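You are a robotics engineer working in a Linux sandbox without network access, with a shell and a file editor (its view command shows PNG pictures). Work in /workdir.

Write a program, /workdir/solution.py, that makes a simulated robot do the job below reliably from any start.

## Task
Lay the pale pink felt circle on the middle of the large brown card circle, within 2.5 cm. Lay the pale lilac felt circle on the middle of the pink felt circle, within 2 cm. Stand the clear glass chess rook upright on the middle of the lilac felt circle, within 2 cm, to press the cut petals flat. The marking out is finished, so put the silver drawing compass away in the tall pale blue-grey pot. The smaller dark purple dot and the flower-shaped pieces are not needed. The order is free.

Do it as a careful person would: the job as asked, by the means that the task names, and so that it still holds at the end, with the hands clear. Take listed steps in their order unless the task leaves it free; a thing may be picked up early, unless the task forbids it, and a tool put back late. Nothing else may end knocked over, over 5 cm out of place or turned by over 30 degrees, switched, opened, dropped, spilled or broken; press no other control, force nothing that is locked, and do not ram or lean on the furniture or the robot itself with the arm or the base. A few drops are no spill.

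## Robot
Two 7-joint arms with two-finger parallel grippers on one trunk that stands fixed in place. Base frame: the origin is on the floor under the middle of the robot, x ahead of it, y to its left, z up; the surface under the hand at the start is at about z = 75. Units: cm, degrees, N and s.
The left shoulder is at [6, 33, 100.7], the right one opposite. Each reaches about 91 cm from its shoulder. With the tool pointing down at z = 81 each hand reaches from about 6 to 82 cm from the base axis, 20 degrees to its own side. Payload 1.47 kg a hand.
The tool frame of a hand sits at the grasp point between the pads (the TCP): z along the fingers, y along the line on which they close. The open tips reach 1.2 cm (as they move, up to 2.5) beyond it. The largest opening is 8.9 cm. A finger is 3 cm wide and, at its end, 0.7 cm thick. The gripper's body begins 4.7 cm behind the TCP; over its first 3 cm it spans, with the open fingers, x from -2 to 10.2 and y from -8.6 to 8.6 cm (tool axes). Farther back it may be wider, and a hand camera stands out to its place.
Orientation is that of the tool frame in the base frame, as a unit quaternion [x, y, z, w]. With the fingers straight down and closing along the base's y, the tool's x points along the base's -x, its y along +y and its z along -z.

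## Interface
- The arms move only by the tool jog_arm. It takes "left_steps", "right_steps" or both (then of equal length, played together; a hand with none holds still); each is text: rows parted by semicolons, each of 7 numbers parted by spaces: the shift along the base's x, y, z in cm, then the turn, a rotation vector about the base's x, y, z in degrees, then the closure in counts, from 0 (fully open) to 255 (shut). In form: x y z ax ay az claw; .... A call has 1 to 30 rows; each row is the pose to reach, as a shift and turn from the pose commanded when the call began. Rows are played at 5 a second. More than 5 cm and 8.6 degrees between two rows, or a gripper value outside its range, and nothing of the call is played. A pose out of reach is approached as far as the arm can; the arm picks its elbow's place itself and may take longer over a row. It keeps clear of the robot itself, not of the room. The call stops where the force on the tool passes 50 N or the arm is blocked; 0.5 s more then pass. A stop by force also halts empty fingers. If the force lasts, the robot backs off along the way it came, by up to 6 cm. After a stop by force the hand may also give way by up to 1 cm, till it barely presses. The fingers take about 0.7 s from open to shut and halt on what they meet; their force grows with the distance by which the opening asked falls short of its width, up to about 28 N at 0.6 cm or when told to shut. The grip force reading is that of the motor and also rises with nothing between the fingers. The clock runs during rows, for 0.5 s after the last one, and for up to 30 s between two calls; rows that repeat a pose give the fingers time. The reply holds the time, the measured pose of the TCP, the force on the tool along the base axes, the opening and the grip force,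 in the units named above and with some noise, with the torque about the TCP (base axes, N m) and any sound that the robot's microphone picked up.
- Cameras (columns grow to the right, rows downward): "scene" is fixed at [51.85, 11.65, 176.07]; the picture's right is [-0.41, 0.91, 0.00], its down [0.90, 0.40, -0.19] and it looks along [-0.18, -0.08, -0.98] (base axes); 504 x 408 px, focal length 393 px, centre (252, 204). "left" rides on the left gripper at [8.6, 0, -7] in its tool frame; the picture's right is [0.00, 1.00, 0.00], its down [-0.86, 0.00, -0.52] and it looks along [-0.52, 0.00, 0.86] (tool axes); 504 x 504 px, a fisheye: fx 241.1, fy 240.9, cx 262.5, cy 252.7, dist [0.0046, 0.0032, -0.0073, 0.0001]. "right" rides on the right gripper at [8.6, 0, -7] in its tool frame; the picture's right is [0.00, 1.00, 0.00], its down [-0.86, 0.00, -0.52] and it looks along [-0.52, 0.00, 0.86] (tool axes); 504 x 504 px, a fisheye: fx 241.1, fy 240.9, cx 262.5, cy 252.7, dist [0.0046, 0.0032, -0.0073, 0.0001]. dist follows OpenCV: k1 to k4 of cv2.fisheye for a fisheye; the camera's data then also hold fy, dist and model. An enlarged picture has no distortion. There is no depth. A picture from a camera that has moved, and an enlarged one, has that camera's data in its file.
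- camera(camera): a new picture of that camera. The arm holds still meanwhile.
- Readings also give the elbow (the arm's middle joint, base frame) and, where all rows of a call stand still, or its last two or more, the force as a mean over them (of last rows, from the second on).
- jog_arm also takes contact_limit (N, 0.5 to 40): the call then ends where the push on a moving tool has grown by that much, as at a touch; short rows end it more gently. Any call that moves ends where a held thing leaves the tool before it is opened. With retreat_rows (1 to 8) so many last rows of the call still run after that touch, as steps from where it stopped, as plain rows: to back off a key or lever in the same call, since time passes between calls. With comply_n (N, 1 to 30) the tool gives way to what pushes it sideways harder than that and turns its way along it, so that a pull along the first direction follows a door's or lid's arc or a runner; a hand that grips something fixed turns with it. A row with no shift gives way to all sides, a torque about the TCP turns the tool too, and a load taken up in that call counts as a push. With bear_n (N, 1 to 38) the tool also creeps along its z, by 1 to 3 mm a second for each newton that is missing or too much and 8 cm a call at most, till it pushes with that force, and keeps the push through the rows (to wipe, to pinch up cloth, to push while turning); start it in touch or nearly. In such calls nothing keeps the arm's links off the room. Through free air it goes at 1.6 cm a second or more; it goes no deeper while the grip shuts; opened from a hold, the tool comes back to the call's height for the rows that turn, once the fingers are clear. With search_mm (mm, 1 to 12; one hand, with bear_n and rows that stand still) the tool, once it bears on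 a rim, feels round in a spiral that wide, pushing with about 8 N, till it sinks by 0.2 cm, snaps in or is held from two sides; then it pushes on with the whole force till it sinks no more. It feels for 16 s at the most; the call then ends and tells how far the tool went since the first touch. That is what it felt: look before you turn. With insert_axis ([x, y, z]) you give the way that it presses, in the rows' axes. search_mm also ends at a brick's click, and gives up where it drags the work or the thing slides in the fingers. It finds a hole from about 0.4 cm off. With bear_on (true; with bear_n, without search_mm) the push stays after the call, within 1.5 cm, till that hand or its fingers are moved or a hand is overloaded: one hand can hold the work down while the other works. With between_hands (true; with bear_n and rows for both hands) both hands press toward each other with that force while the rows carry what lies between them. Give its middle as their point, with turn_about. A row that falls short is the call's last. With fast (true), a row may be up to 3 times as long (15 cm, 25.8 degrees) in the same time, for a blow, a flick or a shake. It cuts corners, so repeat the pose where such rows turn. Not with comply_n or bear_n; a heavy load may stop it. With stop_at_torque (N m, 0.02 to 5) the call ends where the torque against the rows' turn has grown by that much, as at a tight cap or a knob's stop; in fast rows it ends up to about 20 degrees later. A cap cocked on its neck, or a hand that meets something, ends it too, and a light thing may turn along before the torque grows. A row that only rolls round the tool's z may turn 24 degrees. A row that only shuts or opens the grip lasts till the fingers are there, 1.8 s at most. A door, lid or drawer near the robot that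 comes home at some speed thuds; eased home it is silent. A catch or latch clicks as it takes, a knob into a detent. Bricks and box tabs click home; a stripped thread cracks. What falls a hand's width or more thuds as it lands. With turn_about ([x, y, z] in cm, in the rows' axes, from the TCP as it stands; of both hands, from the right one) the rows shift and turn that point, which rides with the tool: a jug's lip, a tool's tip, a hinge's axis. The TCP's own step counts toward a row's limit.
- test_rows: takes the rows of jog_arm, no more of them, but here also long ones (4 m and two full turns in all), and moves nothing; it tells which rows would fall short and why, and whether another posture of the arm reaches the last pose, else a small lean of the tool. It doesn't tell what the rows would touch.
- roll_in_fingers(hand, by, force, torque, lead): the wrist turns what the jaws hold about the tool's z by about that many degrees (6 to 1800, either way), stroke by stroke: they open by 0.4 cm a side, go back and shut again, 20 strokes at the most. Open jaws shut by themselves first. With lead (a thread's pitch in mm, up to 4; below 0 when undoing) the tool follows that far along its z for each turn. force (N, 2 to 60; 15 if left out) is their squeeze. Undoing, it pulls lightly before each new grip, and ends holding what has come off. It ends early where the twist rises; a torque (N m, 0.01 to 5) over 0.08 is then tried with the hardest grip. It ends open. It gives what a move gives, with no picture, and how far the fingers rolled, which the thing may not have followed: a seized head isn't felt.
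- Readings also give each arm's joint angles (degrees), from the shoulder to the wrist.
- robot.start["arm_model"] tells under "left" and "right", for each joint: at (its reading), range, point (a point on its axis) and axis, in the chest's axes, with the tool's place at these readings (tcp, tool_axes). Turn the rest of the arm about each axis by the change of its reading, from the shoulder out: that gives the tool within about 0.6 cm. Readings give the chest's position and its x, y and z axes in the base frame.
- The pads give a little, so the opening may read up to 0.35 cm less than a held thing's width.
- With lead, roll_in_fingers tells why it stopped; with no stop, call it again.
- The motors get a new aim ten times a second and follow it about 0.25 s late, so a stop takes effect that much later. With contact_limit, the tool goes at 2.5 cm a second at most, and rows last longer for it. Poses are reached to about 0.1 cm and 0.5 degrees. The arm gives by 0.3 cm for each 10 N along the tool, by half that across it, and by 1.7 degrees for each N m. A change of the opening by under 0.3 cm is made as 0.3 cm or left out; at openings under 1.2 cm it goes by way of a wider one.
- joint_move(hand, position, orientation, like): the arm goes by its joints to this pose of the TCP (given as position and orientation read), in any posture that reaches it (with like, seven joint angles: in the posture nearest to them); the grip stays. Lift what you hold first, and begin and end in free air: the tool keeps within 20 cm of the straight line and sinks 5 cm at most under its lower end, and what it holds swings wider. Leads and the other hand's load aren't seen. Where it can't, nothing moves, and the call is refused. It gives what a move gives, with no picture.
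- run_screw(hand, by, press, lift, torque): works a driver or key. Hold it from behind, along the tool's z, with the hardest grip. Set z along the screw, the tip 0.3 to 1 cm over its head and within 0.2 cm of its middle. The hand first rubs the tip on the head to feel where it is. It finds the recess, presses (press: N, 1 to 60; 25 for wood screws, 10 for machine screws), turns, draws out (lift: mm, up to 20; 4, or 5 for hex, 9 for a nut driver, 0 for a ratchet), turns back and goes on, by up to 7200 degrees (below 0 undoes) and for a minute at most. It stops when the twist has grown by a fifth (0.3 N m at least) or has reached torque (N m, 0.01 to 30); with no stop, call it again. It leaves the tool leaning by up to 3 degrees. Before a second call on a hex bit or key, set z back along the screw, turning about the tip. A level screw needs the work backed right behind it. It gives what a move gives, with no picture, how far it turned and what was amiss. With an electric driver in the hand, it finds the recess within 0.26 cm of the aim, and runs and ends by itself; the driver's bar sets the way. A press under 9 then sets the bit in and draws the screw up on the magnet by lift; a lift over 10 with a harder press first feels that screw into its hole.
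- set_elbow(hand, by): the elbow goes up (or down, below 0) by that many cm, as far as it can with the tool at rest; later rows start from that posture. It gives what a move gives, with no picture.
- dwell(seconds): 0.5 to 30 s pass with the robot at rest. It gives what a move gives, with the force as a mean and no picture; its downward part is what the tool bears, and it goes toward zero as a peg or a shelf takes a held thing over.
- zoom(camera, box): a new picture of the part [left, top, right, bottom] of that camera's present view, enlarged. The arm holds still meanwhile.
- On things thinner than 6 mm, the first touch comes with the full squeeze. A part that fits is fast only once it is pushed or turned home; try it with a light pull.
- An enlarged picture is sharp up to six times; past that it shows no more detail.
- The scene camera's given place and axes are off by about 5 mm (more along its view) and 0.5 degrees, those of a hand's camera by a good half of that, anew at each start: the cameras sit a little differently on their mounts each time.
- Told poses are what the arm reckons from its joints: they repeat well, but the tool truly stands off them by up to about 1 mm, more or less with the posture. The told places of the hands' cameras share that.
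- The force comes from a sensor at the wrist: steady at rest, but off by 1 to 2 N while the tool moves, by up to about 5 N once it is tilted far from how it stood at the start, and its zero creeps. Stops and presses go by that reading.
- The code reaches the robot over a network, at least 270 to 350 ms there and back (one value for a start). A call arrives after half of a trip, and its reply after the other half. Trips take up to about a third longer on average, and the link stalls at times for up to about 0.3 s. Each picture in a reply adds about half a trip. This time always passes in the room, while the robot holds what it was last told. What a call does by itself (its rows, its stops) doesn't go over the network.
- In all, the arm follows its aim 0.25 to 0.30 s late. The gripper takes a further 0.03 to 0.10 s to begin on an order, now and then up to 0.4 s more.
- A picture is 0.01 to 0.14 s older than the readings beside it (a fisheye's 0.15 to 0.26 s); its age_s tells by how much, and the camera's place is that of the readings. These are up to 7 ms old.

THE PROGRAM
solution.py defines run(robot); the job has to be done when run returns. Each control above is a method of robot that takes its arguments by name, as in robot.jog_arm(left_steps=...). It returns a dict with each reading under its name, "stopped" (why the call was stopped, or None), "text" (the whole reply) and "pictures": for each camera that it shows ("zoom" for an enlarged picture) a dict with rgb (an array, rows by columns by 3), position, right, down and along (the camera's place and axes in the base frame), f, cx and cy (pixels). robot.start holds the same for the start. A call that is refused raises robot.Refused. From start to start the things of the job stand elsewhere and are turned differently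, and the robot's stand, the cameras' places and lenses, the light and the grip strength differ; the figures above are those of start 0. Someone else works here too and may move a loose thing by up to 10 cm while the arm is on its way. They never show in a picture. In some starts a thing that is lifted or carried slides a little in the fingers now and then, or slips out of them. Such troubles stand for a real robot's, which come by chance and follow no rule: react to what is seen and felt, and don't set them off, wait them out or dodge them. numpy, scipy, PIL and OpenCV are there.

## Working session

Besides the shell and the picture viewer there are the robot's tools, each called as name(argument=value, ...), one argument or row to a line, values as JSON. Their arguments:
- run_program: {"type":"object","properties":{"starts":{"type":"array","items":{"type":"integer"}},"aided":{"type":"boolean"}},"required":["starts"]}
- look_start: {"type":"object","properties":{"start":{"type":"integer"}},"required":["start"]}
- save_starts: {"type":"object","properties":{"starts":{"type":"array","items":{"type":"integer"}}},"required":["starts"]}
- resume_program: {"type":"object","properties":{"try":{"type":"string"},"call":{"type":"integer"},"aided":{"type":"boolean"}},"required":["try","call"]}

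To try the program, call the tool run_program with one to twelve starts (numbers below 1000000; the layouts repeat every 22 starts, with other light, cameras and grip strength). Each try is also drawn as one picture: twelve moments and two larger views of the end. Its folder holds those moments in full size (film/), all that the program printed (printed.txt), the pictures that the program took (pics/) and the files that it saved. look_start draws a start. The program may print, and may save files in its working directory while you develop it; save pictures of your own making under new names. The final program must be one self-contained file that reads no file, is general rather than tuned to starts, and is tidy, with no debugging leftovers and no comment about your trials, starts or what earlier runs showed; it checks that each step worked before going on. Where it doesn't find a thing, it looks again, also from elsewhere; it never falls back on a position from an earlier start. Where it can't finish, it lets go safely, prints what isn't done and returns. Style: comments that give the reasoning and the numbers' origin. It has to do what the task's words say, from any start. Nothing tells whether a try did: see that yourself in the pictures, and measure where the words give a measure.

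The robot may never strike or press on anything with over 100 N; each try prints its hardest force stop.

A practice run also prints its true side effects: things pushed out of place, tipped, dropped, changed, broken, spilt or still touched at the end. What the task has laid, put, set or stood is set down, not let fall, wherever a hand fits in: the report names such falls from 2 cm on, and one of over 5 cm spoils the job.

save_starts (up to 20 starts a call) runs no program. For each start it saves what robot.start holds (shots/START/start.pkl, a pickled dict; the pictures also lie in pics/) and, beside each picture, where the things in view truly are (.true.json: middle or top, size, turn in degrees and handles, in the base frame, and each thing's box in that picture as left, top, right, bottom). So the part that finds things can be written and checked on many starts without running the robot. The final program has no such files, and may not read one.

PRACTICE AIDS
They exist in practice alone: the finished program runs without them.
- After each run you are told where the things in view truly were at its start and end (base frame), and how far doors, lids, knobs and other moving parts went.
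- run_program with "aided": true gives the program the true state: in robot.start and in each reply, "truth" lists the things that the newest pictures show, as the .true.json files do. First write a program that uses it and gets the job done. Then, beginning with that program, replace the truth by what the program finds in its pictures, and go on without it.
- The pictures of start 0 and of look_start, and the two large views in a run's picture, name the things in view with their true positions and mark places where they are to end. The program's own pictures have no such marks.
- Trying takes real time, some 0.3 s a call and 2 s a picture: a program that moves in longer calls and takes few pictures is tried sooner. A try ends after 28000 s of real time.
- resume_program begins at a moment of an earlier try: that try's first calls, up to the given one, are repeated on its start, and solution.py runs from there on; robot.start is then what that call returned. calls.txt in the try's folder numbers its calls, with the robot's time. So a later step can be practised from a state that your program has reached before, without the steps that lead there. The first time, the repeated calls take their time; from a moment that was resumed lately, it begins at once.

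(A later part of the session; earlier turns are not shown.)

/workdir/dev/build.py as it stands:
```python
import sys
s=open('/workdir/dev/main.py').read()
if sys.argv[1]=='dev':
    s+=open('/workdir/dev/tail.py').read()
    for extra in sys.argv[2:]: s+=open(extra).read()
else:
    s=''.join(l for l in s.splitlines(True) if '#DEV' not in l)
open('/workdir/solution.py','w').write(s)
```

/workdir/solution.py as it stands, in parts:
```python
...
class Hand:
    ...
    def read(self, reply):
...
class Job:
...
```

```bash
cd /workdir && sed -n 1,330p dev/main.py
```

```text
"""Stacks two felt circles and a glass rook on a card circle, and puts a compass in its pot.

The left hand stows the compass first, since it may lie on the felt or the card. The right
hand then builds the stack. Both parts run as a loop: look what is still to do, do that one
step, look again. A thing that has slipped or been moved is so simply found and taken anew.
Units are cm, degrees and N, in the base frame.
"""
import collections
import contextlib
import itertools
import math

import cv2
import numpy as np
from scipy.ndimage import maximum_filter
from scipy.signal import fftconvolve
from scipy.spatial.transform import Rotation

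# Measured sizes of the things.
TABLE = 75.0
CARD_RADIUS = 8.0
FELT_RADIUS = 3.0
POT_RIM, POT_FLOOR = 84.3, 75.6     # heights of the rim and of the inner floor
POT_OUTER, POT_INNER = 3.4, 2.85    # radii
ROOK_TOP, ROOK_FOOT = 80.0, 75.6    # heights of the rings of the crown and the foot
LEG, HANDLE = 8.9, 2.0              # lengths on the compass, from its pivot
GREY = np.array([-0.28, 0.37])      # red and blue tone of grey things, against the wood

# The hand.
STROKE = 8.9                        # widest opening
FINGERTIP = 2.6                     # reach of the nearly shut fingers beyond the TCP
CAMERA = np.array([8.6, 0, -7])     # in the tool frame
CAMERA_REACH = 78                   # from the shoulder, looking down
UPRIGHT_REACH = 68                  # of the TCP from the shoulder, at the table
REACH_PER_DEGREE = 0.4              # what the hand gains by leaning outward
HELD_PIVOT = np.array([0.5, 0, 2.15])   # the held compass's pivot, in the tool frame

# Heights of the TCP.
SURVEY = 98                         # the camera is 30 cm over the table
HOVER = 91                          # the fingertips clear the pot and the glue gun
CLOSE = 84                          # they just clear the rook, and hide nothing under them

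MIDDLE = np.array([46.0, 0.0])      # of the part of the table that the hands reach
# The stack from the bottom, and how far off the middle of the one below each layer may lie:
# what the task allows, less 0.4 cm for the error of the measurement.
LAYERS = ('card', 'pink', 'lilac', 'rook')
LIMITS = {'pink': 2.1, 'lilac': 1.6, 'rook': 1.6}


class Trouble(Exception):
    """A step has not gone as planned."""


class OutOfReach(Trouble):
    """The arm has fallen short of a pose, without touching anything."""


# ------------------------------------------------------------------ geometry

def unit(angle):
    return np.array([math.cos(math.radians(angle)), math.sin(math.radians(angle))])


def bearing(vector):
    return math.degrees(math.atan2(vector[1], vector[0]))


def apart(a, b):
    """Distance between two places, seen from above."""
    return math.hypot(a[0] - b[0], a[1] - b[1])


def attitude(yaw, pitch=0):
    """The tool's orientation. At pitch 0 it points down, with its camera on the side
    opposite to the bearing yaw; a positive pitch swings the fingers to that side."""
    return Rotation.from_euler('ZY', [yaw, pitch], degrees=True) * Rotation.from_quat([0, 1, 0, 0])


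def project(camera, points):
    """Pixels (column, row) of points of the base frame."""
    rays = np.asarray(points, float) - camera['position']
    x, y, z = rays @ camera['right'], rays @ camera['down'], rays @ camera['along']
    if camera.get('model') == 'fisheye':
        off_axis = np.hypot(x, y) + 1e-9
        angle = np.arctan2(off_axis, z)
        scale = angle * np.polyval([*camera['dist'][::-1], 1], angle ** 2) / off_axis
    else:
        scale = 1 / np.maximum(z, 1e-3)
    return np.stack([camera['cx'] + camera['f'] * x * scale,
                     camera['cy'] + camera.get('fy', camera['f']) * y * scale], -1)


def held_compass(sag, slide, lengths):
    """Points on the two legs of the held compass, in the tool frame. The legs, 16 degrees
    apart, run along the tool's -x, unless they have sagged toward its z or slid outward."""
    cos, sin = unit(sag)
    lengths = np.asarray(lengths, float)[:, None]
    middle = HELD_PIVOT + (lengths + slide) * [-cos, 0, sin]
    return np.stack([middle + lengths * [0, side * 0.14, 0] for side in (-1, 1)])


def deepest_fit(sag, slide):
    """Pitch, and the TCP's place beyond the pot's axis and its height, that bring the points
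    of the compass nearest to the floor and its pivot nearest to the axis, while the hand keeps
    clear. The fingers then stand just over the rim, and the points have about 2 cm to sink."""
    legs = held_compass(sag, slide, np.linspace(0, LEG, 19))[0]
    # Lower edge and end of a finger as it stands when it has let go, and the gripper's body.
    edge = [(-1.5, 1.7, z) for z in np.linspace(-4.7, FINGERTIP, 19)]
    end = [(x, 1.7, FINGERTIP) for x in np.linspace(-1.5, 1.5, 9)]
    points = np.vstack([legs, edge, end, [(-2.2, 5, -4.7), (-2.2, 5, -12)]])
    room = np.where(np.arange(len(points)) < len(legs), POT_INNER - 0.1, POT_INNER - 0.4)
    beyond, height = np.meshgrid(np.arange(-6, 4, 0.1), np.arange(83, 97, 0.1))
    fits = []
    for pitch in range(0, 76, 2):
        x, y, z = attitude(180, pitch).apply(points).T
        x, z = x + beyond[..., None], z + height[..., None]
        clear = ((z > POT_RIM + 0.2) | (np.hypot(x, y) < room)).all(-1)
        cost = abs(z[..., len(legs) - 1] - POT_FLOOR - 0.3) + 0.5 * abs(x[..., 0])
        best = np.argmin(np.where(clear, cost, np.inf))
        fits.append((cost.flat[best], pitch, beyond.flat[best], height.flat[best]))
    return min(fits)[1:]


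# -------------------------------------------------------------------- vision

def blur(image, sigma):
    return cv2.GaussianBlur(image, (0, 0), sigma)


def tones(rgb):
    """Brightness, red against green and blue against green, as logarithms:
    exposure and colour cast then only add a constant to each."""
    red, green, blue = np.moveaxis(np.log(rgb.astype(np.float32) + 10), -1, 0)
    return np.stack([green, red - green, blue - green], -1)


def background(image, width):
    """Tones without whatever is narrower than half that width (pixels)."""
    middle = np.median(image.reshape(-1, 3), 0)
    coarse = np.clip((image - middle) * 80 + 128.5, 0, 255).astype(np.uint8)
    return (cv2.medianBlur(coarse, int(width) | 1) - np.float32(128)) / 80 + middle


def with_wood(picture):
    """Adds the tones of the orange table top, the reference for all other colours."""
    pixels = tones(picture['rgb'][::3, ::3]).reshape(-1, 3)
    bright, red, blue = pixels.T
    wood = pixels[(bright > 4.2) & (red > 0.12) & (blue < -0.26)]
    usual = np.float32([5.15, 0.26, -0.35])
    return dict(picture, wood=np.median(wood, 0) if len(wood) > 200 else usual)


class Plan:
    """A picture redrawn to scale on a level plane. Whatever lies at that
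    height has its true shape and size there, from any point of view."""

    def __init__(self, picture, centre, reach, margin, height, per_cm):
        half = int((reach + margin) * per_cm)
        steps = np.arange(-half, half + 1) / per_cm
        self.per_cm = per_cm
        self.xy = np.stack(np.meshgrid(centre[0] + steps, centre[1] + steps), -1)
        self.within = (abs(self.xy - centre[:2]) <= reach).all(-1)
        points = np.dstack([self.xy, np.full(self.xy.shape[:2], height)])
        pixels = project(picture, points).astype(np.float32)
        rgb = cv2.remap(picture['rgb'].astype(np.float32), pixels, None, cv2.INTER_CUBIC,
                        borderMode=cv2.BORDER_REPLICATE)
        self.tones = tones(rgb.clip(0, 255)) - picture['wood']
        rows, columns = picture['rgb'].shape[:2]
        rays = points - picture['position']
        rays /= np.linalg.norm(rays, axis=-1, keepdims=True)
        # Under 24 degrees to the plane, the view is too smeared.
        self.seen = ((pixels > 1) & (pixels < [columns - 2, rows - 2])).all(-1) & (rays[..., 2] < -0.4)
        if picture.get('model') == 'fisheye':
            # The lens ends 60 degrees off its axis; the gripper's body begins 34 under it.
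            ahead = rays @ picture['along']
            self.seen &= (ahead > 0.5) & (rays @ picture['down'] < 0.68 * ahead)

    def offsets(self, reach):
        half = int(reach * self.per_cm) + 2
        y, x = np.mgrid[-half:half + 1, -half:half + 1] / self.per_cm
        return x, y

    def around(self, values, inner, outer, turns=0):
        """Mean of the values over a ring about every point."""
        x, y = self.offsets(outer)
        radius = np.hypot(x, y)
        weight = (np.clip((radius - inner) * self.per_cm + 0.5, 0, 1)
                  * np.clip((outer - radius) * self.per_cm + 0.5, 0, 1))
        kernel = weight / weight.sum() * np.exp(-1j * turns * np.arctan2(y, x))
        return fftconvolve(values * self.seen, kernel, 'same').real

    def edges(self, width=1.4):
        """Direction of the edges finer than that width (pixels), as unit complex numbers of
        the doubled angle. The faint rings of glass so count as much as strong outlines."""
        smooth = blur(self.tones, 0.6)
        detail = (smooth - blur(smooth, width)) * np.float32([1, 1.5, 1.5])
        slope = cv2.Sobel(detail, -1, 1, 0) + 1j * cv2.Sobel(detail, -1, 0, 1)
        doubled = (slope ** 2).sum(-1)
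        energy = blur((abs(slope) ** 2).sum(-1), 1)
        noise = 2 * np.median(energy[self.seen]) + 1e-6 if self.seen.any() else 1
        return (blur(doubled.real, 1) + 1j * blur(doubled.imag, 1)) / (energy + noise)

    def roundness(self, edges, inner, outer):
        """How well edges run round every point: near 1 for a circle, 0 for lines and grids."""
        return self.around(edges, inner, outer, turns=2)

    def peak(self, score, least):
        """Place of the highest summit within reach, between the pixels; None if it is too low."""
        summits = score * (self.within & (score == maximum_filter(score, self.per_cm)))
        best = np.unravel_index(np.argmax(summits), score.shape)
        LAST[0] = summits[best]  #DEV
        if summits[best] < least:
            return None
        near = np.linalg.norm(self.xy - self.xy[best], axis=-1) < 0.8
        weight = np.maximum(score - 0.85 * score[best], 0) * near
        return (self.xy * weight[..., None]).sum((0, 1)) / weight.sum()


LAST = [0]  #DEV
def see_card(picture, near, reach):
    """Middle of the brown disc of 16 cm; no other has that size."""
    plan = Plan(picture, near, reach, CARD_RADIUS + 1, TABLE, 4)
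    _, red, blue = np.moveaxis(blur(plan.tones, 1), -1, 0)
    brown = (abs(red) < 0.2) & (abs(blue - 0.12) < 0.15)
    edges = plan.edges(4)
    # From close by, the error in the camera's height changes the size by 3 %.
    score = np.max([plan.roundness(edges, CARD_RADIUS * size - 0.2, CARD_RADIUS * size + 0.2)
                    for size in (0.97, 1, 1.03)], 0)
    return plan.peak(score * (plan.around(brown, 4, 7.5) > 0.5), 0.4)


def see_felt(picture, near, reach, lilac):
    """Middle of the pink or the lilac disc of 6 cm.

    Against the wood, (red, blue) is about (0, 0.47) for pink and (-0.06, 0.64) for lilac;
    purple has (0, 1.0), and the flowers have more red. Under the lamp, pink may burn out to
    white and lilac fade toward pink. So the two classes overlap, and of two discs in view
    the more violet one counts as the lilac. The white dot is too small, and the felt
    sheets go on beyond a disc's rim."""
    plan = Plan(picture, near, reach, 4.5, TABLE + 0.3, 6)
    bright, red, blue = np.moveaxis(blur(plan.tones, 1), -1, 0)
    white = np.percentile(tones(picture['rgb'])[..., 0], 99.9) - picture['wood'][0]
    burnt = (bright > white - 0.16) & (red < -0.13) & (blue > 0.25)
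    tinted = (red + blue > 0.2) & (red < 0.13) & (blue > 0.28) & (blue < 0.82) & (bright > -0.65)
    violet = blue - 0.4 * red
    if lilac:
        felt = np.where(burnt, 0.3, tinted * np.clip((violet - 0.42) / 0.13, 0, 1))
    else:
        felt = np.where(burnt, 1, tinted * np.clip((0.6 - violet) / 0.12, 0, 1))
    score = plan.around(felt, 1.2, FELT_RADIUS) - 2 * plan.around(felt, FELT_RADIUS + 0.4, 4.2)
    return plan.peak(score, 0.48)


def see_pot(picture, near, reach):
    """Middle of the pot's mouth: a pale grey ring round a dark floor."""
    plan = Plan(picture, near, reach, POT_OUTER + 1, POT_RIM, 7)
    bright = plan.tones[..., 0]
    grey = np.linalg.norm(plan.tones[..., 1:] - GREY, axis=-1) < 0.22
    rim = plan.around(grey & (bright > -0.5), POT_INNER + 0.1, POT_OUTER - 0.1)
    floor = plan.around(grey & (bright < -0.55), -1, POT_INNER - 0.2)
    ring = plan.roundness(plan.edges(), POT_INNER - 0.1, POT_OUTER + 0.1)
    return plan.peak(ring * rim * np.clip(floor / 0.2, 0, 1), 0.4)


def pot_is_filled(picture, pot):
    """Whether bright legs cross the dark floor of the pot, seen from straight above.
    The compass covers a tenth of it or more; the empty floor is evenly dark."""
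    plan = Plan(picture, pot, POT_INNER, 0, POT_FLOOR, 15)
    floor = blur(plan.tones[..., 0], 1)[np.linalg.norm(plan.xy - pot, axis=-1) < POT_INNER - 0.4]
    LAST[0] = np.mean(floor > np.median(floor) + 0.3)  #DEV
    return np.mean(floor > np.median(floor) + 0.3) > 0.025


def see_rook(picture, near, reach):
    """Axis of the upright rook. Of the glass only thin rings show: those of the crown and,
    fainter and 4.4 cm under them, that of the foot. From close by they score over 0.45
    together, and other things under 0.3. A button is as round as the crown, but the ground
    does not show through it; that is tried off the middle, where the lamp may glare."""
    crown = Plan(picture, near, reach, 2, ROOK_TOP, 22)
    foot = Plan(picture, near, reach, 2, ROOK_FOOT, 22)
    rings = np.cbrt(crown.roundness(crown.edges(), 0.85, 1.2).clip(0) ** 2
                    * foot.roundness(foot.edges(), 1.48, 1.66).clip(0))
    opaque = np.linalg.norm([crown.around(tone, 0.65, 0.85) - crown.around(tone, 1.3, 1.7)
                             for tone in np.moveaxis(crown.tones, -1, 0)], axis=0)
    score = rings - 1.5 * (opaque - 0.2).clip(0)
    if reach <= 5:
        return crown.peak(score, 0.36)
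    # A wide view is only a lead. A soft lens lowers all its scores alike,
    # but the rook still scores about three times as much as the clutter.
    clutter = np.percentile(score[crown.within], 99)
    return crown.peak(score, np.clip(2.5 * clutter, 0.15, 0.3))


def silver_bars(plan):
    """How much each point looks like a thin silver bar, from 0 to 1: greyer than the ground
    about it or, where the ground is grey too, lighter or warmer. Shadows are neither. A strip
    of the mat is too cold, with a red of -0.32; silver has -0.22, unless it glares."""
    own = blur(plan.tones, 0.06 * plan.per_cm)
    ground = background(own, 2.5 * plan.per_cm)
    colour, ground_colour = (np.linalg.norm(t[..., 1:] - GREY, axis=-1) for t in (own, ground))
    greyer = (ground_colour - colour) / np.maximum(ground_colour, 0.25) / 0.7
    lighter, warmer, _ = np.moveaxis(own - ground, -1, 0)
    contrast = np.maximum(lighter / 0.2, warmer / 0.08) * (ground_colour < 0.2) * (colour < 0.3)
    metal = np.maximum((own[..., 1] + 0.31) / 0.05, (own[..., 0] - 0.2) / 0.15)
    return (np.maximum(greyer, contrast).clip(0, 1) * metal.clip(0, 1) * plan.seen).astype(np.float32)


def compass_kernel(plan, heading, spread):
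    """Takes the mean over the compass's outline, less the mean over a margin round it.
    Between the legs the margin counts fourfold, to tell them from a solid wedge."""
    x, y = plan.offsets(LEG + 1)
    outside = np.hypot(x, y) - 0.6      # the hub
    for angle, length, width in ((heading, HANDLE, 0.22),
                                 (heading + 180 - spread / 2, LEG, 0.33),
                                 (heading + 180 + spread / 2, LEG, 0.33)):
        cos, sin = unit(angle)
        ahead = np.clip(x * cos + y * sin, 0, length)
        taper = 1 - 0.8 * (ahead / LEG) ** 2
        outside = np.minimum(outside, np.hypot(x - ahead * cos, y - ahead * sin) - width * taper)
    inside = np.clip(0.5 - outside * plan.per_cm, 0, 1)
    between = abs((np.degrees(np.arctan2(y, x)) - heading) % 360 - 180) < spread / 2
    margin = ((outside > 0.15) & (outside < 0.8)) * (1 + 3 * between)
    return (inside / inside.sum() - margin / margin.sum()).astype(np.float32)


def see_compass(picture, near, reach):
    """The lying compass: x and y of its pivot, and the bearing of its head. Its legs lie
    48 degrees apart, and 16 once the fingers have pressed them together. A wide view is
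    only a lead, so it may score less than the close ones that follow it."""
    least = 0.52 if reach <= 5 else 0.43
```

```bash
cd /workdir && sed -n 330,640p dev/main.py
```

```text
    least = 0.52 if reach <= 5 else 0.43
    headings, spreads = np.arange(0, 360, 5), (16, 26, 37, 48)
    for per_cm in (4, 10):      # coarsely, then finely about the best fit
        plan = Plan(picture, near, reach, LEG + 1.5, TABLE + 0.5, per_cm)
        bars = silver_bars(plan)
        fits = []
        for heading, spread in itertools.product(headings, spreads):
            score = cv2.matchTemplate(bars, compass_kernel(plan, heading, spread), cv2.TM_CCORR)
            _, top, _, corner = cv2.minMaxLoc(score)
            fits.append((top, heading, spread, *np.add(corner, (len(bars) - len(score)) // 2)))
        top, heading, spread, column, row = max(fits)
        near, reach = plan.xy[row, column], 1.5
        headings, spreads = heading + np.arange(-6, 7, 1.5), np.clip(spread + np.arange(-6, 7, 3), 10, 60)
    LAST[0] = top  #DEV
    return np.array([*near, heading]) if top > least else None


def see_change(before, after):
    """A function that tells, from 0 to 1, how much two pictures from one place differ at
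    given points. Exposure and shadows change broad areas, and are left out."""
    # The arm settles by a few pixels between the two, so they are first laid on each other.
    old, new = (cv2.cvtColor(picture['rgb'], cv2.COLOR_RGB2GRAY) for picture in (before, after))
    corners = cv2.goodFeaturesToTrack(old, 200, 0.01, 12)
    warp, _ = cv2.estimateAffine2D(corners, cv2.calcOpticalFlowPyrLK(old, new, corners, None)[0],
                                   ransacReprojThreshold=1)
    aligned = cv2.warpAffine(before['rgb'], warp, new.shape[::-1], borderMode=cv2.BORDER_REPLICATE)
    difference = blur(tones(after['rgb']) - tones(aligned), 1)
    thin = np.linalg.norm(difference - background(difference, 61), axis=-1)
    change = np.clip(thin / 0.2, 0, 1)

    def at(points):
        column, row = np.moveaxis(np.rint(project(after, points)).astype(int), -1, 0)
        return change[row.clip(0, len(change) - 1), column.clip(0, change.shape[1] - 1)].mean()

    return at


def see_held_compass(change, tcp, turn):
    """Sag and slide of the compass in the fingers, from the side; None if it is not there.
    Legs that are pressed together score over 0.6, and legs that are still apart under 0.4."""
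    fits = []
    # The last 0.9 cm, needle and lead, are too thin to show.
    lengths, past = np.linspace(3, LEG - 1.1, 30), np.linspace(LEG - 0.6, LEG + 0.4, 6)
    for sag, slide in itertools.product(np.arange(-30, 92, 1.5), np.arange(-2.5, 2.6, 0.25)):
        across = turn.apply([unit(sag)[1], 0, unit(sag)[0]])
        legs, beyond = (tcp + held_compass(sag, slide, part) @ turn.as_matrix().T
                        for part in (lengths, past))
        for shift in np.arange(-0.9, 1, 0.15):       # the camera's own error
            beside = np.stack([legs + (shift + side) * across for side in (-1, 1)])
            on = legs + shift * across
            score = (change(on) - change(beside)
                     + 0.25 * (change(on[:, -6:]) - change(beyond + shift * across)))
            # That error can mimic a small sag or slide, so no change at all is preferred.
            fits.append((score - 0.02 * min(abs(sag), 5) - 0.08 * min(abs(slide), 1), sag, slide))
    score, sag, slide = max(fits)
    LAST[0] = score  #DEV
    return (sag, slide) if score > 0.45 else None


# How to see each thing, and the height at which a picture of it is enlarged, if it is.
SIGHT = {
    'card': (see_card, None),
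    'pink': (lambda *view: see_felt(*view, lilac=False), None),
    'lilac': (lambda *view: see_felt(*view, lilac=True), None),
    'pot': (see_pot, None),
    'rook': (see_rook, 77.5),
    'compass': (see_compass, 75.5),
}


# -------------------------------------------------------------------- motion

class Hand:
    """One arm with its gripper and camera. Its yaw is counted on past a full turn,
    so that the wrist always rolls the way that its stop allows."""

    def __init__(self, robot, side):
        self.robot, self.side = robot, side
        self.sign = 1 if side == 'left' else -1
        self.shoulder = np.array([6, 33 * self.sign])
        self.claw = 0
        self.camera_error = np.zeros(3)     # in the tool frame
        # The last joint tells roughly how far the wrist is rolled from the middle of its range.
        self.yaw = (self.outward(robot.start[side + '_position'])
                    + self.sign * robot.start[side + '_joint angles'][-1])
        self.read(robot.start)

    def read(self, reply):
        self.position = np.array(reply[self.side + '_position'], float)
        self.turn = Rotation.from_quat(reply[self.side + '_orientation'])
        self.opening = reply[self.side + '_opening']
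        self.support = reply[self.side + '_wrist_force'][2]
        _, closing, fingers = self.turn.as_matrix().T
        self.yaw += (bearing(closing) - 90 - self.yaw + 180) % 360 - 180
        self.pitch = bearing([-fingers[2], -fingers[:2] @ unit(self.yaw)])

    def outward(self, place):
        """The yaw with the camera on the far side of a place: the middle of the wrist's range."""
        return bearing(place[:2] - self.shoulder) + 180 * self.sign

    def allowed(self, yaw, place):
        """The yaw nearest to this one that the wrist can take at a place. Its stop leaves
        a gap of about 35 degrees, with the camera toward the shoulder."""
        middle = self.outward(place) - 11 * self.sign
        return middle + np.clip((yaw - middle + 180) % 360 - 180, -162, 162)

    def play(self, rows, **options):
        text = '; '.join(' '.join(f'{value:.3f}' for value in row[:6]) + f' {round(row[6])}'
                         for row in rows)
        reply = self.robot.jog_arm(**{self.side + '_steps': text}, **options)
        self.read(reply)
        return reply['stopped']

    def move(self, goal, yaw=None, pitch=None, step=4.0, touch=None):
        """Goes straight to a pose, by that step a row. With touch (N) it may stop at a
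        contact, and tells whether it has; any other stop or shortfall is trouble."""
        start = np.array([*self.position, self.yaw, self.pitch])
        way = np.array([*goal, self.yaw if yaw is None else yaw,
                        self.pitch if pitch is None else pitch]) - start
        # Rows may turn by 8.6 degrees, and a call has 30 at most.
        count = math.ceil(max(np.linalg.norm(way[:3]) / step, np.linalg.norm(way[3:]) / 7.5, 1))
        poses = start + np.outer(np.arange(1, count + 1) / count, way)
        for first in range(0, count, 22):
            rows = [[*(pose[:3] - self.position),
                     *(attitude(*pose[3:]) * self.turn.inv()).as_rotvec(degrees=True), self.claw]
                    for pose in poses[first:first + 22]]
            stopped = self.play(rows, **({'contact_limit': touch} if touch else {}))
            if stopped and touch:
                return True
            if stopped:
                raise Trouble(f'the {self.side} hand was stopped: {stopped}')
            if np.linalg.norm(self.position - poses[first:first + 22][-1, :3]) > 1:
                raise OutOfReach(f'the {self.side} hand cannot reach {np.round(goal)}')
        return False

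    def lift(self, height, step=2.0):
        if self.position[2] < height - 0.5:
            self.move([*self.position[:2], height], step=step)

    def travel(self, place, height, yaw, pitch=0):
        """Goes over a place, clear of all that stands on the way."""
        self.lift(HOVER)
        self.move([*place[:2], max(height, HOVER)], yaw, pitch)
        if height < HOVER:
            self.move([*place[:2], height], step=2)

    def park(self):
        """Out of the other arm's way and the scene camera's view."""
        place = np.array([32, 40 * self.sign])
        if apart(self.position, place) > 1:
            self.lift(SURVEY - 4)
            self.move([*place, 108], self.outward(place), 0)

    def look_down(self, place):
        """Brings the camera straight over a place. With the hand leaning by 30 degrees it
        looks along its axis, where it sees best; close to the shoulder there is no room for that."""
        yaw = self.outward(place)
        pitch = float(np.clip(2 * (apart(place, self.shoulder) - 26), 0, 30))
        goal = np.array([*place[:2], SURVEY + 7]) - attitude(yaw, pitch).apply(CAMERA)
        self.lift(HOVER)
        self.claw = 0       # wide open, the fingers hide the least
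        self.move(goal, yaw, pitch)

    def feel_down(self, expected):
        """Lowers the TCP until it touches, about at the expected height, and tells where.
        The arm stops 0.3 s late, so the last centimetres go at 0.75 cm a second."""
        place = self.position[:2]
        if not (self.move([*place, expected + 1.2], step=0.5, touch=4)
                or self.move([*place, expected - 1.5], step=0.15, touch=2)):
            raise Trouble(f'the {self.side} hand has found nothing to touch')
        return self.position[2]

    def fingers(self, opening, rows=6, **options):
        """Brings the fingers to an opening, evenly over that many rows."""
        claw = 255 * (1 - opening / STROKE)
        claws = [*np.linspace(self.claw, claw, rows + 1)[1:], claw, claw]
        self.claw = claw
        self.play([[0] * 6 + [value] for value in claws], **options)

    def picture(self, centre=None, reach=None):
        """A picture; with a centre, enlarged to that reach about it."""
        whole = self.robot.camera(camera=self.side)['pictures'][self.side]
        picture = whole = with_wood(whole)
        if centre is not None:
            pixel = project(whole, centre)
            half = whole['f'] * math.atan(reach / np.linalg.norm(centre - whole['position']))
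            box = np.clip([*(pixel - half), *(pixel + half)], 0, len(whole['rgb']))
            picture = self.robot.zoom(camera=self.side, box=[int(v) for v in box])['pictures']['zoom']
        return dict(picture, wood=whole['wood'],
                    position=picture['position'] + self.turn.apply(self.camera_error))

    def see(self, name, near, reach):
        """Where a new picture shows a thing, within about that reach of a place; or None."""
        finder, height = SIGHT[name]
        near = np.array(near[:2])
        if height is None:
            return finder(self.picture(), near, reach)
        size = LEG if name == 'compass' else 2.5
        return finder(self.picture(np.array([*near, height]), reach + size), near, reach)


# ----------------------------------------------------------------------- job

class Job:
    def __init__(self, robot):
        self.robot = robot
        self.left, self.right = Hand(robot, 'left'), Hand(robot, 'right')
        self.places = {}        # where each thing was last seen
        self.homes = {}         # where each was first taken from
        self.load = None        # hand and name of what is being carried
        self.lacking = LAYERS[1:]       # in the stack, at the last look
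        self.searches = 0
        self.misses = collections.Counter()     # failed grips in a row, for each thing

    def make_way(self, hand):
        (self.right if hand is self.left else self.left).park()

    # Finding things

    def overview(self):
        """First guesses from the scene camera, good to 1.5 cm. It does not show the glass."""
        self.left.park()
        self.right.park()
        picture = with_wood(self.robot.camera(camera='scene')['pictures']['scene'])
        for name in ('card', 'pink', 'lilac', 'pot', 'compass'):
            place = SIGHT[name][0](picture, MIDDLE, 34)
            if place is not None:
                self.places[name] = place

    def viewpoints(self, hand, name):
        """Where the thing was last seen, then a grid over the table from there outward.
        The grid keeps to the middle strip, since tall things stand at both ends, and
        is shifted from search to search, to give other views."""
        last = self.places.get(name)
        if last is not None and apart(last, hand.shoulder) < CAMERA_REACH:
            yield last[:2]
        self.searches += 1
        shift = 5 * (self.searches % 3 - 1)
        grid = np.array(list(itertools.product(np.arange(32, 80, 15) + shift, range(-20, 26, 15))))
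        yield from sorted((spot for spot in grid if 28 < apart(spot, hand.shoulder) < CAMERA_REACH),
                          key=lambda spot: apart(spot, MIDDLE if last is None else last))

    def sightings(self, hand, name):
        """Yields places of the thing for as long as the caller turns them down."""
        self.make_way(hand)
        for spot in self.viewpoints(hand, name):
            for _ in range(2):      # a thing that has just been moved is still close by
                with contextlib.suppress(OutOfReach):       # nearly over it will do
                    hand.look_down(spot)
                place = hand.see(name, spot, 10)
                if place is None:
                    break
                yield place
        raise Trouble(f'the {name} is nowhere to be seen')

    def find(self, hand, name):
        """Place of a thing; the camera ends straight over it."""
        for place in self.sightings(hand, name):
            if apart(hand.position + hand.turn.apply(CAMERA), place) > 1:
                hand.look_down(place)
                place = hand.see(name, place, 3)
            if place is not None:
                self.places[name] = place
                return place

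    def approach(self, hand, name, grip, opening):
        """Brings the open fingers close over a thing, and sees that it is still there.
        grip(place) gives the TCP's x and y, the yaw and the pitch for it."""
        for place in self.sightings(hand, name):
            spot, yaw, pitch = grip(place)
            if apart(spot, hand.shoulder) > UPRIGHT_REACH + 4 + REACH_PER_DEGREE * pitch:
                continue
            hand.fingers(opening, 1)
            hand.travel(spot, HOVER, yaw, pitch)
            place = hand.see(name, place, 3)
            if place is None:
                continue
            spot, yaw, pitch = grip(place)
            hand.move([*spot, CLOSE], yaw, pitch, step=2)
            again = hand.see(name, place, 3)
            if again is not None and apart(again, place) < 0.8:
                self.places[name] = place
                self.homes.setdefault(name, place[:2])
                return place

    def calibrate(self, hand):
        """The camera sits about 3 mm off its given place. That error turns with the hand,
        so it is half the difference between two views of one disc from opposite sides."""
        place = self.find(hand, 'pink')
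        views = []
        for side in (-90, 90):
            hand.travel(place, HOVER, hand.outward(place) + side)
            views.append(hand.see('pink', place, 3))
        if views[0] is None or views[1] is None or apart(*views) > 2.5:
            raise Trouble('the pink circle has moved between two views')
        hand.camera_error += hand.turn.inv().apply([*(views[0] - views[1]) / 2, 0])

    # Holding things

    def check_hold(self):
        """Shut on nothing, the fingers read 0; on the felt 0.25, the compass 1.2, the rook 2."""
        hand, name = self.load
        least, most = {'compass': (0.8, 1.7), 'rook': (1.6, 2.5)}.get(name, (0.14, 0.8))
        if not least < hand.opening < most:
            raise Trouble(f'the fingers stand {hand.opening:.2f} cm apart: no proper hold on the {name}')

    def carry(self, goal, yaw=None, pitch=None, step=2.0):
        hand, name = self.load
        try:
            hand.move(goal, yaw, pitch, step)
        finally:
```

```bash
cd /workdir && sed -n 640,920p dev/main.py; cat dev/tail.py
```

```text
        finally:
            self.places[name] = hand.position[:2]       # where to look, should it have fallen
        self.check_hold()

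    def let_go(self):
        """Lays down whatever is still held after trouble, where it came from, and backs off."""
        if self.load is None:
            return
        hand, name = self.load
        hand.fingers(0, 1)
        if hand.opening > 0.14:
            home = self.homes[name]
            self.make_way(hand)
            if apart(hand.position, home) > 1.5:
                # The compass goes back over the pot's rim; the others stay low.
                hand.lift(SURVEY if name == 'compass' else CLOSE)
                hand.move([*home, hand.position[2]], hand.allowed(hand.yaw, home),
                          hand.pitch if name == 'rook' else 0, step=2)
            hand.feel_down(ROOK_TOP + 0.6 if name == 'rook' else TABLE + FINGERTIP)
            hand.fingers(hand.opening + 2.5)
            self.places[name] = home
        else:
            # Shut on nothing, they may still rest on the thing, and be stopped as they leave it.
            hand.move(hand.position + [0, 0, 2], step=1, touch=10)
        self.load = None
        hand.lift(HOVER)

    # The compass

    def compass_step(self):
        """What is still to do about the compass, or None."""
        pot = self.find(self.left, 'pot')
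        picture = self.left.picture(np.array([*pot, POT_RIM]), 5)
        return None if pot_is_filled(picture, pot) else self.stow_compass

    def take_compass(self):
        """Takes it just under the pivot, with the head toward the camera. The fingers
        press the legs together, so that they go into the pot."""
        hand = self.left

        def grip(place):
            spot = place[:2] - HELD_PIVOT[0] * unit(place[2])
            return spot, hand.allowed(place[2] + 180, spot), 0

        # The open legs are 2.6 cm wide at the fingers' far edge; this leaves 1.1 cm a side.
        self.approach(hand, 'compass', grip, 4.8)
        if hand.feel_down(TABLE + FINGERTIP) > TABLE + FINGERTIP + 1.2:
            raise Trouble('the fingers have met something over the compass')
        # The legs are only 0.5 cm high, and a finger may have landed on the edge of the mat,
        # so the hand feels down anew as the fingers come in. They grow 0.15 cm longer in all,
        # and are lifted by as much, not to drag a piece of felt along. After a miss they
        # stay lower, since a finger may have slid up onto a leg.
        lift = max(0.15 - 0.08 * self.misses['compass'], 0)
        for opening in (2.9, 2.0):
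            hand.move(hand.position + [0, 0, lift])
            hand.fingers(opening, 2)
            hand.move(hand.position - [0, 0, 1], step=0.1, touch=2)
        hand.move(hand.position + [0, 0, 0.8 * lift])
        support = hand.support
        hand.fingers(0, 6)
        self.load = hand, 'compass'
        self.misses['compass'] += 1
        self.check_hold()
        if hand.support > support + 3:
            raise Trouble('the fingers have ridden up on the compass')
        self.carry(hand.position + [0, 0, 3], step=1)
        self.misses['compass'] = 0
        self.carry([*hand.position[:2], HOVER - 2])

    def watch_pot(self, pot, aim):
        """Turns the right camera on the space over the pot, from 40 cm to the side."""
        hand = self.right
        camera = np.array([*(pot - 40 * unit(aim + 75)), 104])
        yaw = hand.allowed(aim + 75, camera)
        hand.move(camera - attitude(yaw, -40).apply(CAMERA), yaw, -40)

    def stow_compass(self):
        hand = self.left
        self.take_compass()

        # The pot is placed anew from close by, with the camera nearly over it.
        pot = self.places['pot']
        yaw = hand.outward(pot)
        ahead = -unit(yaw)
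        self.carry([*(pot - 10 * ahead), HOVER + 2], yaw, step=3)
        pot = hand.see('pot', pot, 3)
        if pot is None:
            raise Trouble('the pot is no longer where it was')

        # The compass may have turned in the fingers. The other camera tells how it hangs,
        # from a picture without it and one with it.
        self.carry([*(pot - 18 * ahead), HOVER + 2])
        self.watch_pot(pot, yaw - 180)
        view = np.array([*(pot + ahead), POT_RIM + 5.5]), 9
        before = self.right.picture(*view)
        self.carry([*pot, POT_RIM + 12], pitch=65)
        change = see_change(before, self.right.picture(*view))
        hang = see_held_compass(change, hand.position, hand.turn)
        if hang is None:
            raise Trouble('the compass does not hang from the fingers as it should')

        # The points start over the middle of the mouth, where they have the most room.
        pitch, beyond, height = deepest_fit(*hang)
        points = attitude(yaw, pitch).apply(held_compass(*hang, [LEG]).mean((0, 1)))
        self.carry([*pot, POT_RIM + 1.5] - points, yaw, pitch, step=1)
        goal = np.array([*(pot + beyond * ahead), height])
        if hand.move(goal, step=0.4, touch=2) and hand.position[2] > height + 1.5:
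            raise Trouble('the compass has touched something on its way into the pot')
        self.check_hold()
        hand.fingers(2.0, 3)
        self.load = None
        hand.move(hand.position + [0, 0, 3] - hand.turn.apply([0, 0, 6]), step=1)
        self.right.park()
        hand.lift(SURVEY)

    # The stack

    def stack_step(self):
        """What is still to do about the stack, or None."""
        hand = self.right
        former = self.places.get('card')
        card = self.find(hand, 'card')
        seen = {'card': card}
        for name in LAYERS[1:]:
            brought = name in self.places and apart(self.places[name], card) < 14
            seen[name] = hand.see(name, card, 5) if brought else None
        if seen['lilac'] is not None and former is not None and 'pink' in self.places:
            pink = self.places['pink'] + card - former
            if apart(pink, seen['lilac']) < 4:
                seen['pink'] = pink     # covered, so where on the card it was last seen
        self.places.update({name: place for name, place in seen.items() if place is not None})

        for level, (below, name) in enumerate(zip(LAYERS, LAYERS[1:]), 1):
            if seen[name] is not None and apart(seen[name], seen[below]) < LIMITS[name]:
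                continue
            self.lacking = LAYERS[level:]
            for above in LAYERS[:level:-1]:     # what lies on top has to come off first
                if seen[above] is not None and apart(seen[above], card) < 6:
                    return lambda: self.shift(above, None)
            return lambda: self.shift(name, below)
        return None

    def shift(self, name, below):
        """Puts a layer on the one below it or, without that, back where it came from."""
        if name == 'rook':
            self.take_rook()
            self.set_rook(self.bring_over(below))
        else:
            width = self.take_felt(name)
            self.lay_felt(self.bring_over(below), width)

    def bring_over(self, below):
        """Carries the load until the camera is over its target, and places that anew."""
        hand, name = self.load
        if below is None:
            return self.homes[name]
        target = self.places[below]
        self.carry([*(target - hand.turn.apply(CAMERA)[:2].clip(-9, 9)), hand.position[2]], step=2.5)
        target = hand.see(below, target, 3)
        if target is None:
            raise Trouble(f'the {below} circle is no longer where it was')
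        self.places[below] = target
        return target

    def take_felt(self, name):
        """Pinches up a fold in the middle of the circle, and tells from what opening.
        A narrow fold leaves little crease; after a miss it takes more, and bears harder."""
        hand = self.right
        misses = min(self.misses[name], 3)
        width, force = 2.8 + 0.4 * misses, 3 + misses
        # One yaw for both circles lays their creases into each other.
        yaw = hand.outward(self.places['card'])
        self.approach(hand, name, lambda place: (place, yaw, 0), width)
        if hand.feel_down(TABLE + FINGERTIP) > TABLE + FINGERTIP + 1.8:
            raise Trouble(f'the fingers have met something over the {name} circle')
        hand.fingers(width, 1, bear_n=force)
        hand.fingers(0, bear_n=force)
        self.load = hand, name
        self.misses[name] += 1
        self.check_hold()
        self.carry(hand.position + [0, 0, 3.5], step=1)
        self.misses[name] = 0
        return width

    def lay_felt(self, target, width):
        """Spreads the fold again as it was gathered, and pats its crease flat."""
        hand, name = self.load
        self.carry([*target, hand.position[2]])
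        hand.feel_down(TABLE + FINGERTIP + 0.2)
        self.check_hold()
        hand.fingers(0, 1, bear_n=3)
        hand.fingers(width, bear_n=3)       # wider, the fingers would drag the card
        self.load = None
        hand.move(hand.position + [0, 0, 3], step=1)
        hand.fingers(0.2, 2)
        hand.feel_down(TABLE + FINGERTIP + 0.2)
        hand.fingers(0.2, 4, bear_n=5)
        hand.lift(CLOSE)
        hand.fingers(6, 1)

    def take_rook(self):
        """Takes the crown between the pads, which then reach 1 cm under it."""
        hand = self.right

        def grip(place):
            # Far out the hand has to lean; the pads still lie flat on the crown.
            excess = apart(place, hand.shoulder) - UPRIGHT_REACH
            pitch = float(np.clip(excess / REACH_PER_DEGREE, 0, 35))
            yaw = hand.outward(place)
            if 'pot' in self.places and apart(place, self.places['pot']) < 15 and not pitch:
                yaw = hand.allowed(bearing(self.places['pot'] - place), place)   # camera averted
            return place - attitude(yaw, pitch).apply([0, 0, 1])[:2], yaw, pitch

        self.approach(hand, 'rook', grip, 6)
        if hand.move([*hand.position[:2], ROOK_TOP + 0.6], step=0.5, touch=3):
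            raise Trouble('the fingers have met something beside the rook')
        hand.fingers(0, 8)
        self.load = hand, 'rook'
        self.check_hold()
        self.carry(hand.position + [0, 0, 2], step=0.7)

    def set_rook(self, target):
        hand, _ = self.load
        spot = target - hand.turn.apply([0, 0, 1])[:2]
        # Higher for the last stretch: the crease stands up 1 cm, and the rook may hang low.
        self.carry([*hand.position[:2], CLOSE])
        self.carry([*spot, CLOSE])
        hand.feel_down(ROOK_TOP + 0.7)
        self.check_hold()
        hand.fingers(0, 3, bear_n=4)
        hand.fingers(5.5)
        self.load = None
        hand.lift(HOVER)

    # The whole

    def attempt(self, action):
        """Runs an action with empty hands, and tells whether it went through."""
        try:
            self.let_go()
            action()
        except (Trouble, self.robot.Refused) as trouble:
            print('Trouble:', trouble)
            return False
        return True

    def see_through(self, next_step, rounds):
        """Looks and acts by turns, and tells whether a look has found nothing left to do."""
        for rounds_left in range(rounds, -1, -1):
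            due = []
            if not self.attempt(lambda: due.append(next_step())):
                continue
            if due[0] is None:
                return True
            if rounds_left:
                self.attempt(due[0])
        return False


def run(robot):
    job = Job(robot)
    job.attempt(job.overview)
    for hand in (job.right, job.left):
        for _ in range(2):      # the job can be done without, only less exactly
            if job.attempt(lambda: job.calibrate(hand)):
                break
    # The compass takes one round and the stack three; the others are for mishaps.
    stowed = job.see_through(job.compass_step, 10)
    stacked = job.see_through(job.stack_step, 14)
    job.attempt(job.left.park)
    job.attempt(job.right.park)
    if not stowed:
        print('Not done: the compass is not in the pot.')
    if not stacked:
        print('Not done: these are not in their place on the card:', ', '.join(job.lacking))
    if stowed and stacked:
        print('Done: the stack is built, and the compass is in the pot.')


# ---- development logging
import json as _json, builtins as _b, time as _time
_out = open('out.txt', 'w'); _LOG = []; _T = {}; _now = [0]
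_N = {'card': 'large card circle', 'pink': 'pink felt circle', 'lilac': 'lilac felt circle', 'pot': 'pencil pot', 'compass': 'drawing compass', 'rook': 'glass chess rook'}
def log(*a): _b.print('%5.0f' % _now[0], *a, file=_out, flush=True)
def print(*a): log('PRINT', *a); _b.print(*[str(x)[:110] for x in a])
class _Proxy:
    def __init__(s, r): s.r = r; s.start = r.start; s.Refused = r.Refused; s.n = 0
    def __getattr__(s, k):
        def f(**kw):
            r = getattr(s.r, k)(**kw); s.n += 1; _now[0] = r.get('t', 0)
            if k in ('camera', 'zoom'):
                tr = {t['name']: t for t in r.get('truth') or [] if t['name'] in _N.values() or t['name'] == 'compass leg'}
                _T.update(tr)
                _LOG.append({'tag': k, 'n': s.n, 'truth': tr, 'r': {a: v for a, v in r.items() if a.startswith(('left', 'right'))}})
                _json.dump(_LOG, open('log.json', 'w'))
            else:
                h = 'left' if 'left_steps' in kw else 'right'
                note = [l[:150] for l in r['text'].split('\n') if 'out of reach' in l or 'sound' in l.lower() or 'heard' in l.lower()]
                log('   #%d' % s.n, h[0], np.round(r[h + '_position'], 1), 'o', r[h + '_opening'], 'F', r[h + '_wrist_force'], 'J', r[h + '_joint angles'][4:], 'ez', r[h + '_elbow'][2], {a: v for a, v in kw.items() if 'steps' not in a} or '', (r['stopped'] or '')[:160], note or '')
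            return r
        return f
def _truth(name):
    t = _T.get(_N[name])
    if not t: return None
    c = np.array(t['centre'][:2])
    return c + 3.5 * unit(t['yaw']) if name == 'compass' else c
_see = Hand.see
def see(s, name, near, reach):
    p = _see(s, name, near, reach); t = _truth(name)
    _LOG[-1]['tag'] = 'see_' + name; _LOG[-1]['near'] = [float(v) for v in near[:2]]; _LOG[-1]['reach'] = reach; _LOG[-1]['err'] = s.camera_error.tolist()
    log('SEE', name, 'pic', _LOG[-1]['n'], None if p is None else np.round(p, 2), 'score %.2f' % LAST[0], 'err', None if p is None or t is None else np.round(p[:2] - t, 2), 'true', None if t is None else t.round(1))
    return p
Hand.see = see
def _wrap(name):
    g = globals()[name]
    def f(*a):
        r = g(*a); c = _T.get('drawing compass', {})
        if _LOG: _LOG[-1]['tag'] = name
        log('FN', name, r, LAST[0], {k: c.get(k) for k in ('centre', 'tilt', 'foot_top_z')}); return r
    globals()[name] = f
for _n in ('pot_is_filled', 'see_held_compass', 'deepest_fit'): _wrap(_n)
_run = run
def run(robot):
    _run(_Proxy(robot))
    log('END', {k: [_T[v].get(a) for a in ('centre', 'tilt', 'top_z', 'lies_open') if a in _T[v]] for k, v in _N.items() if v in _T})
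```

```bash
cd /workdir && cat > dev/x9.py <<'E'

Job.stack_step = lambda s: None
_init = Job.__init__
def _i(s, r):
    _init(s, r); s.misses['compass'] = 2
Job.__init__ = _i
E
python3 dev/build.py dev /workdir/dev/x9.py && python3 -c "import ast;ast.parse(open('solution.py').read())" && ls runs | tail -20 && sed -n 78,92p runs/035_start5011/calls.txt | cut -c1-200
```

```text
031_start4013
032_start4013
033_start4013
034_start5000
034_start5001
034_start5002
034_start5003
034_start5004
034_start5005
035_start5006
035_start5007
035_start5008
035_start5009
035_start5010
035_start5011
035_start5012
035_start5013
036_start5013
037_start5013
038_start5013
78 159.7 s jog_arm
79 161.5 s jog_arm
80 161.7 s camera
81 163.5 s jog_arm
82 163.8 s camera
83 167.1 s jog_arm
84 169.7 s jog_arm
85 171.2 s jog_arm
86 180.4 s jog_arm
87 181.8 s jog_arm
88 183.5 s jog_arm
89 185.7 s jog_arm
90 187.3 s jog_arm
91 187.7 s camera
92 189.7 s jog_arm
```

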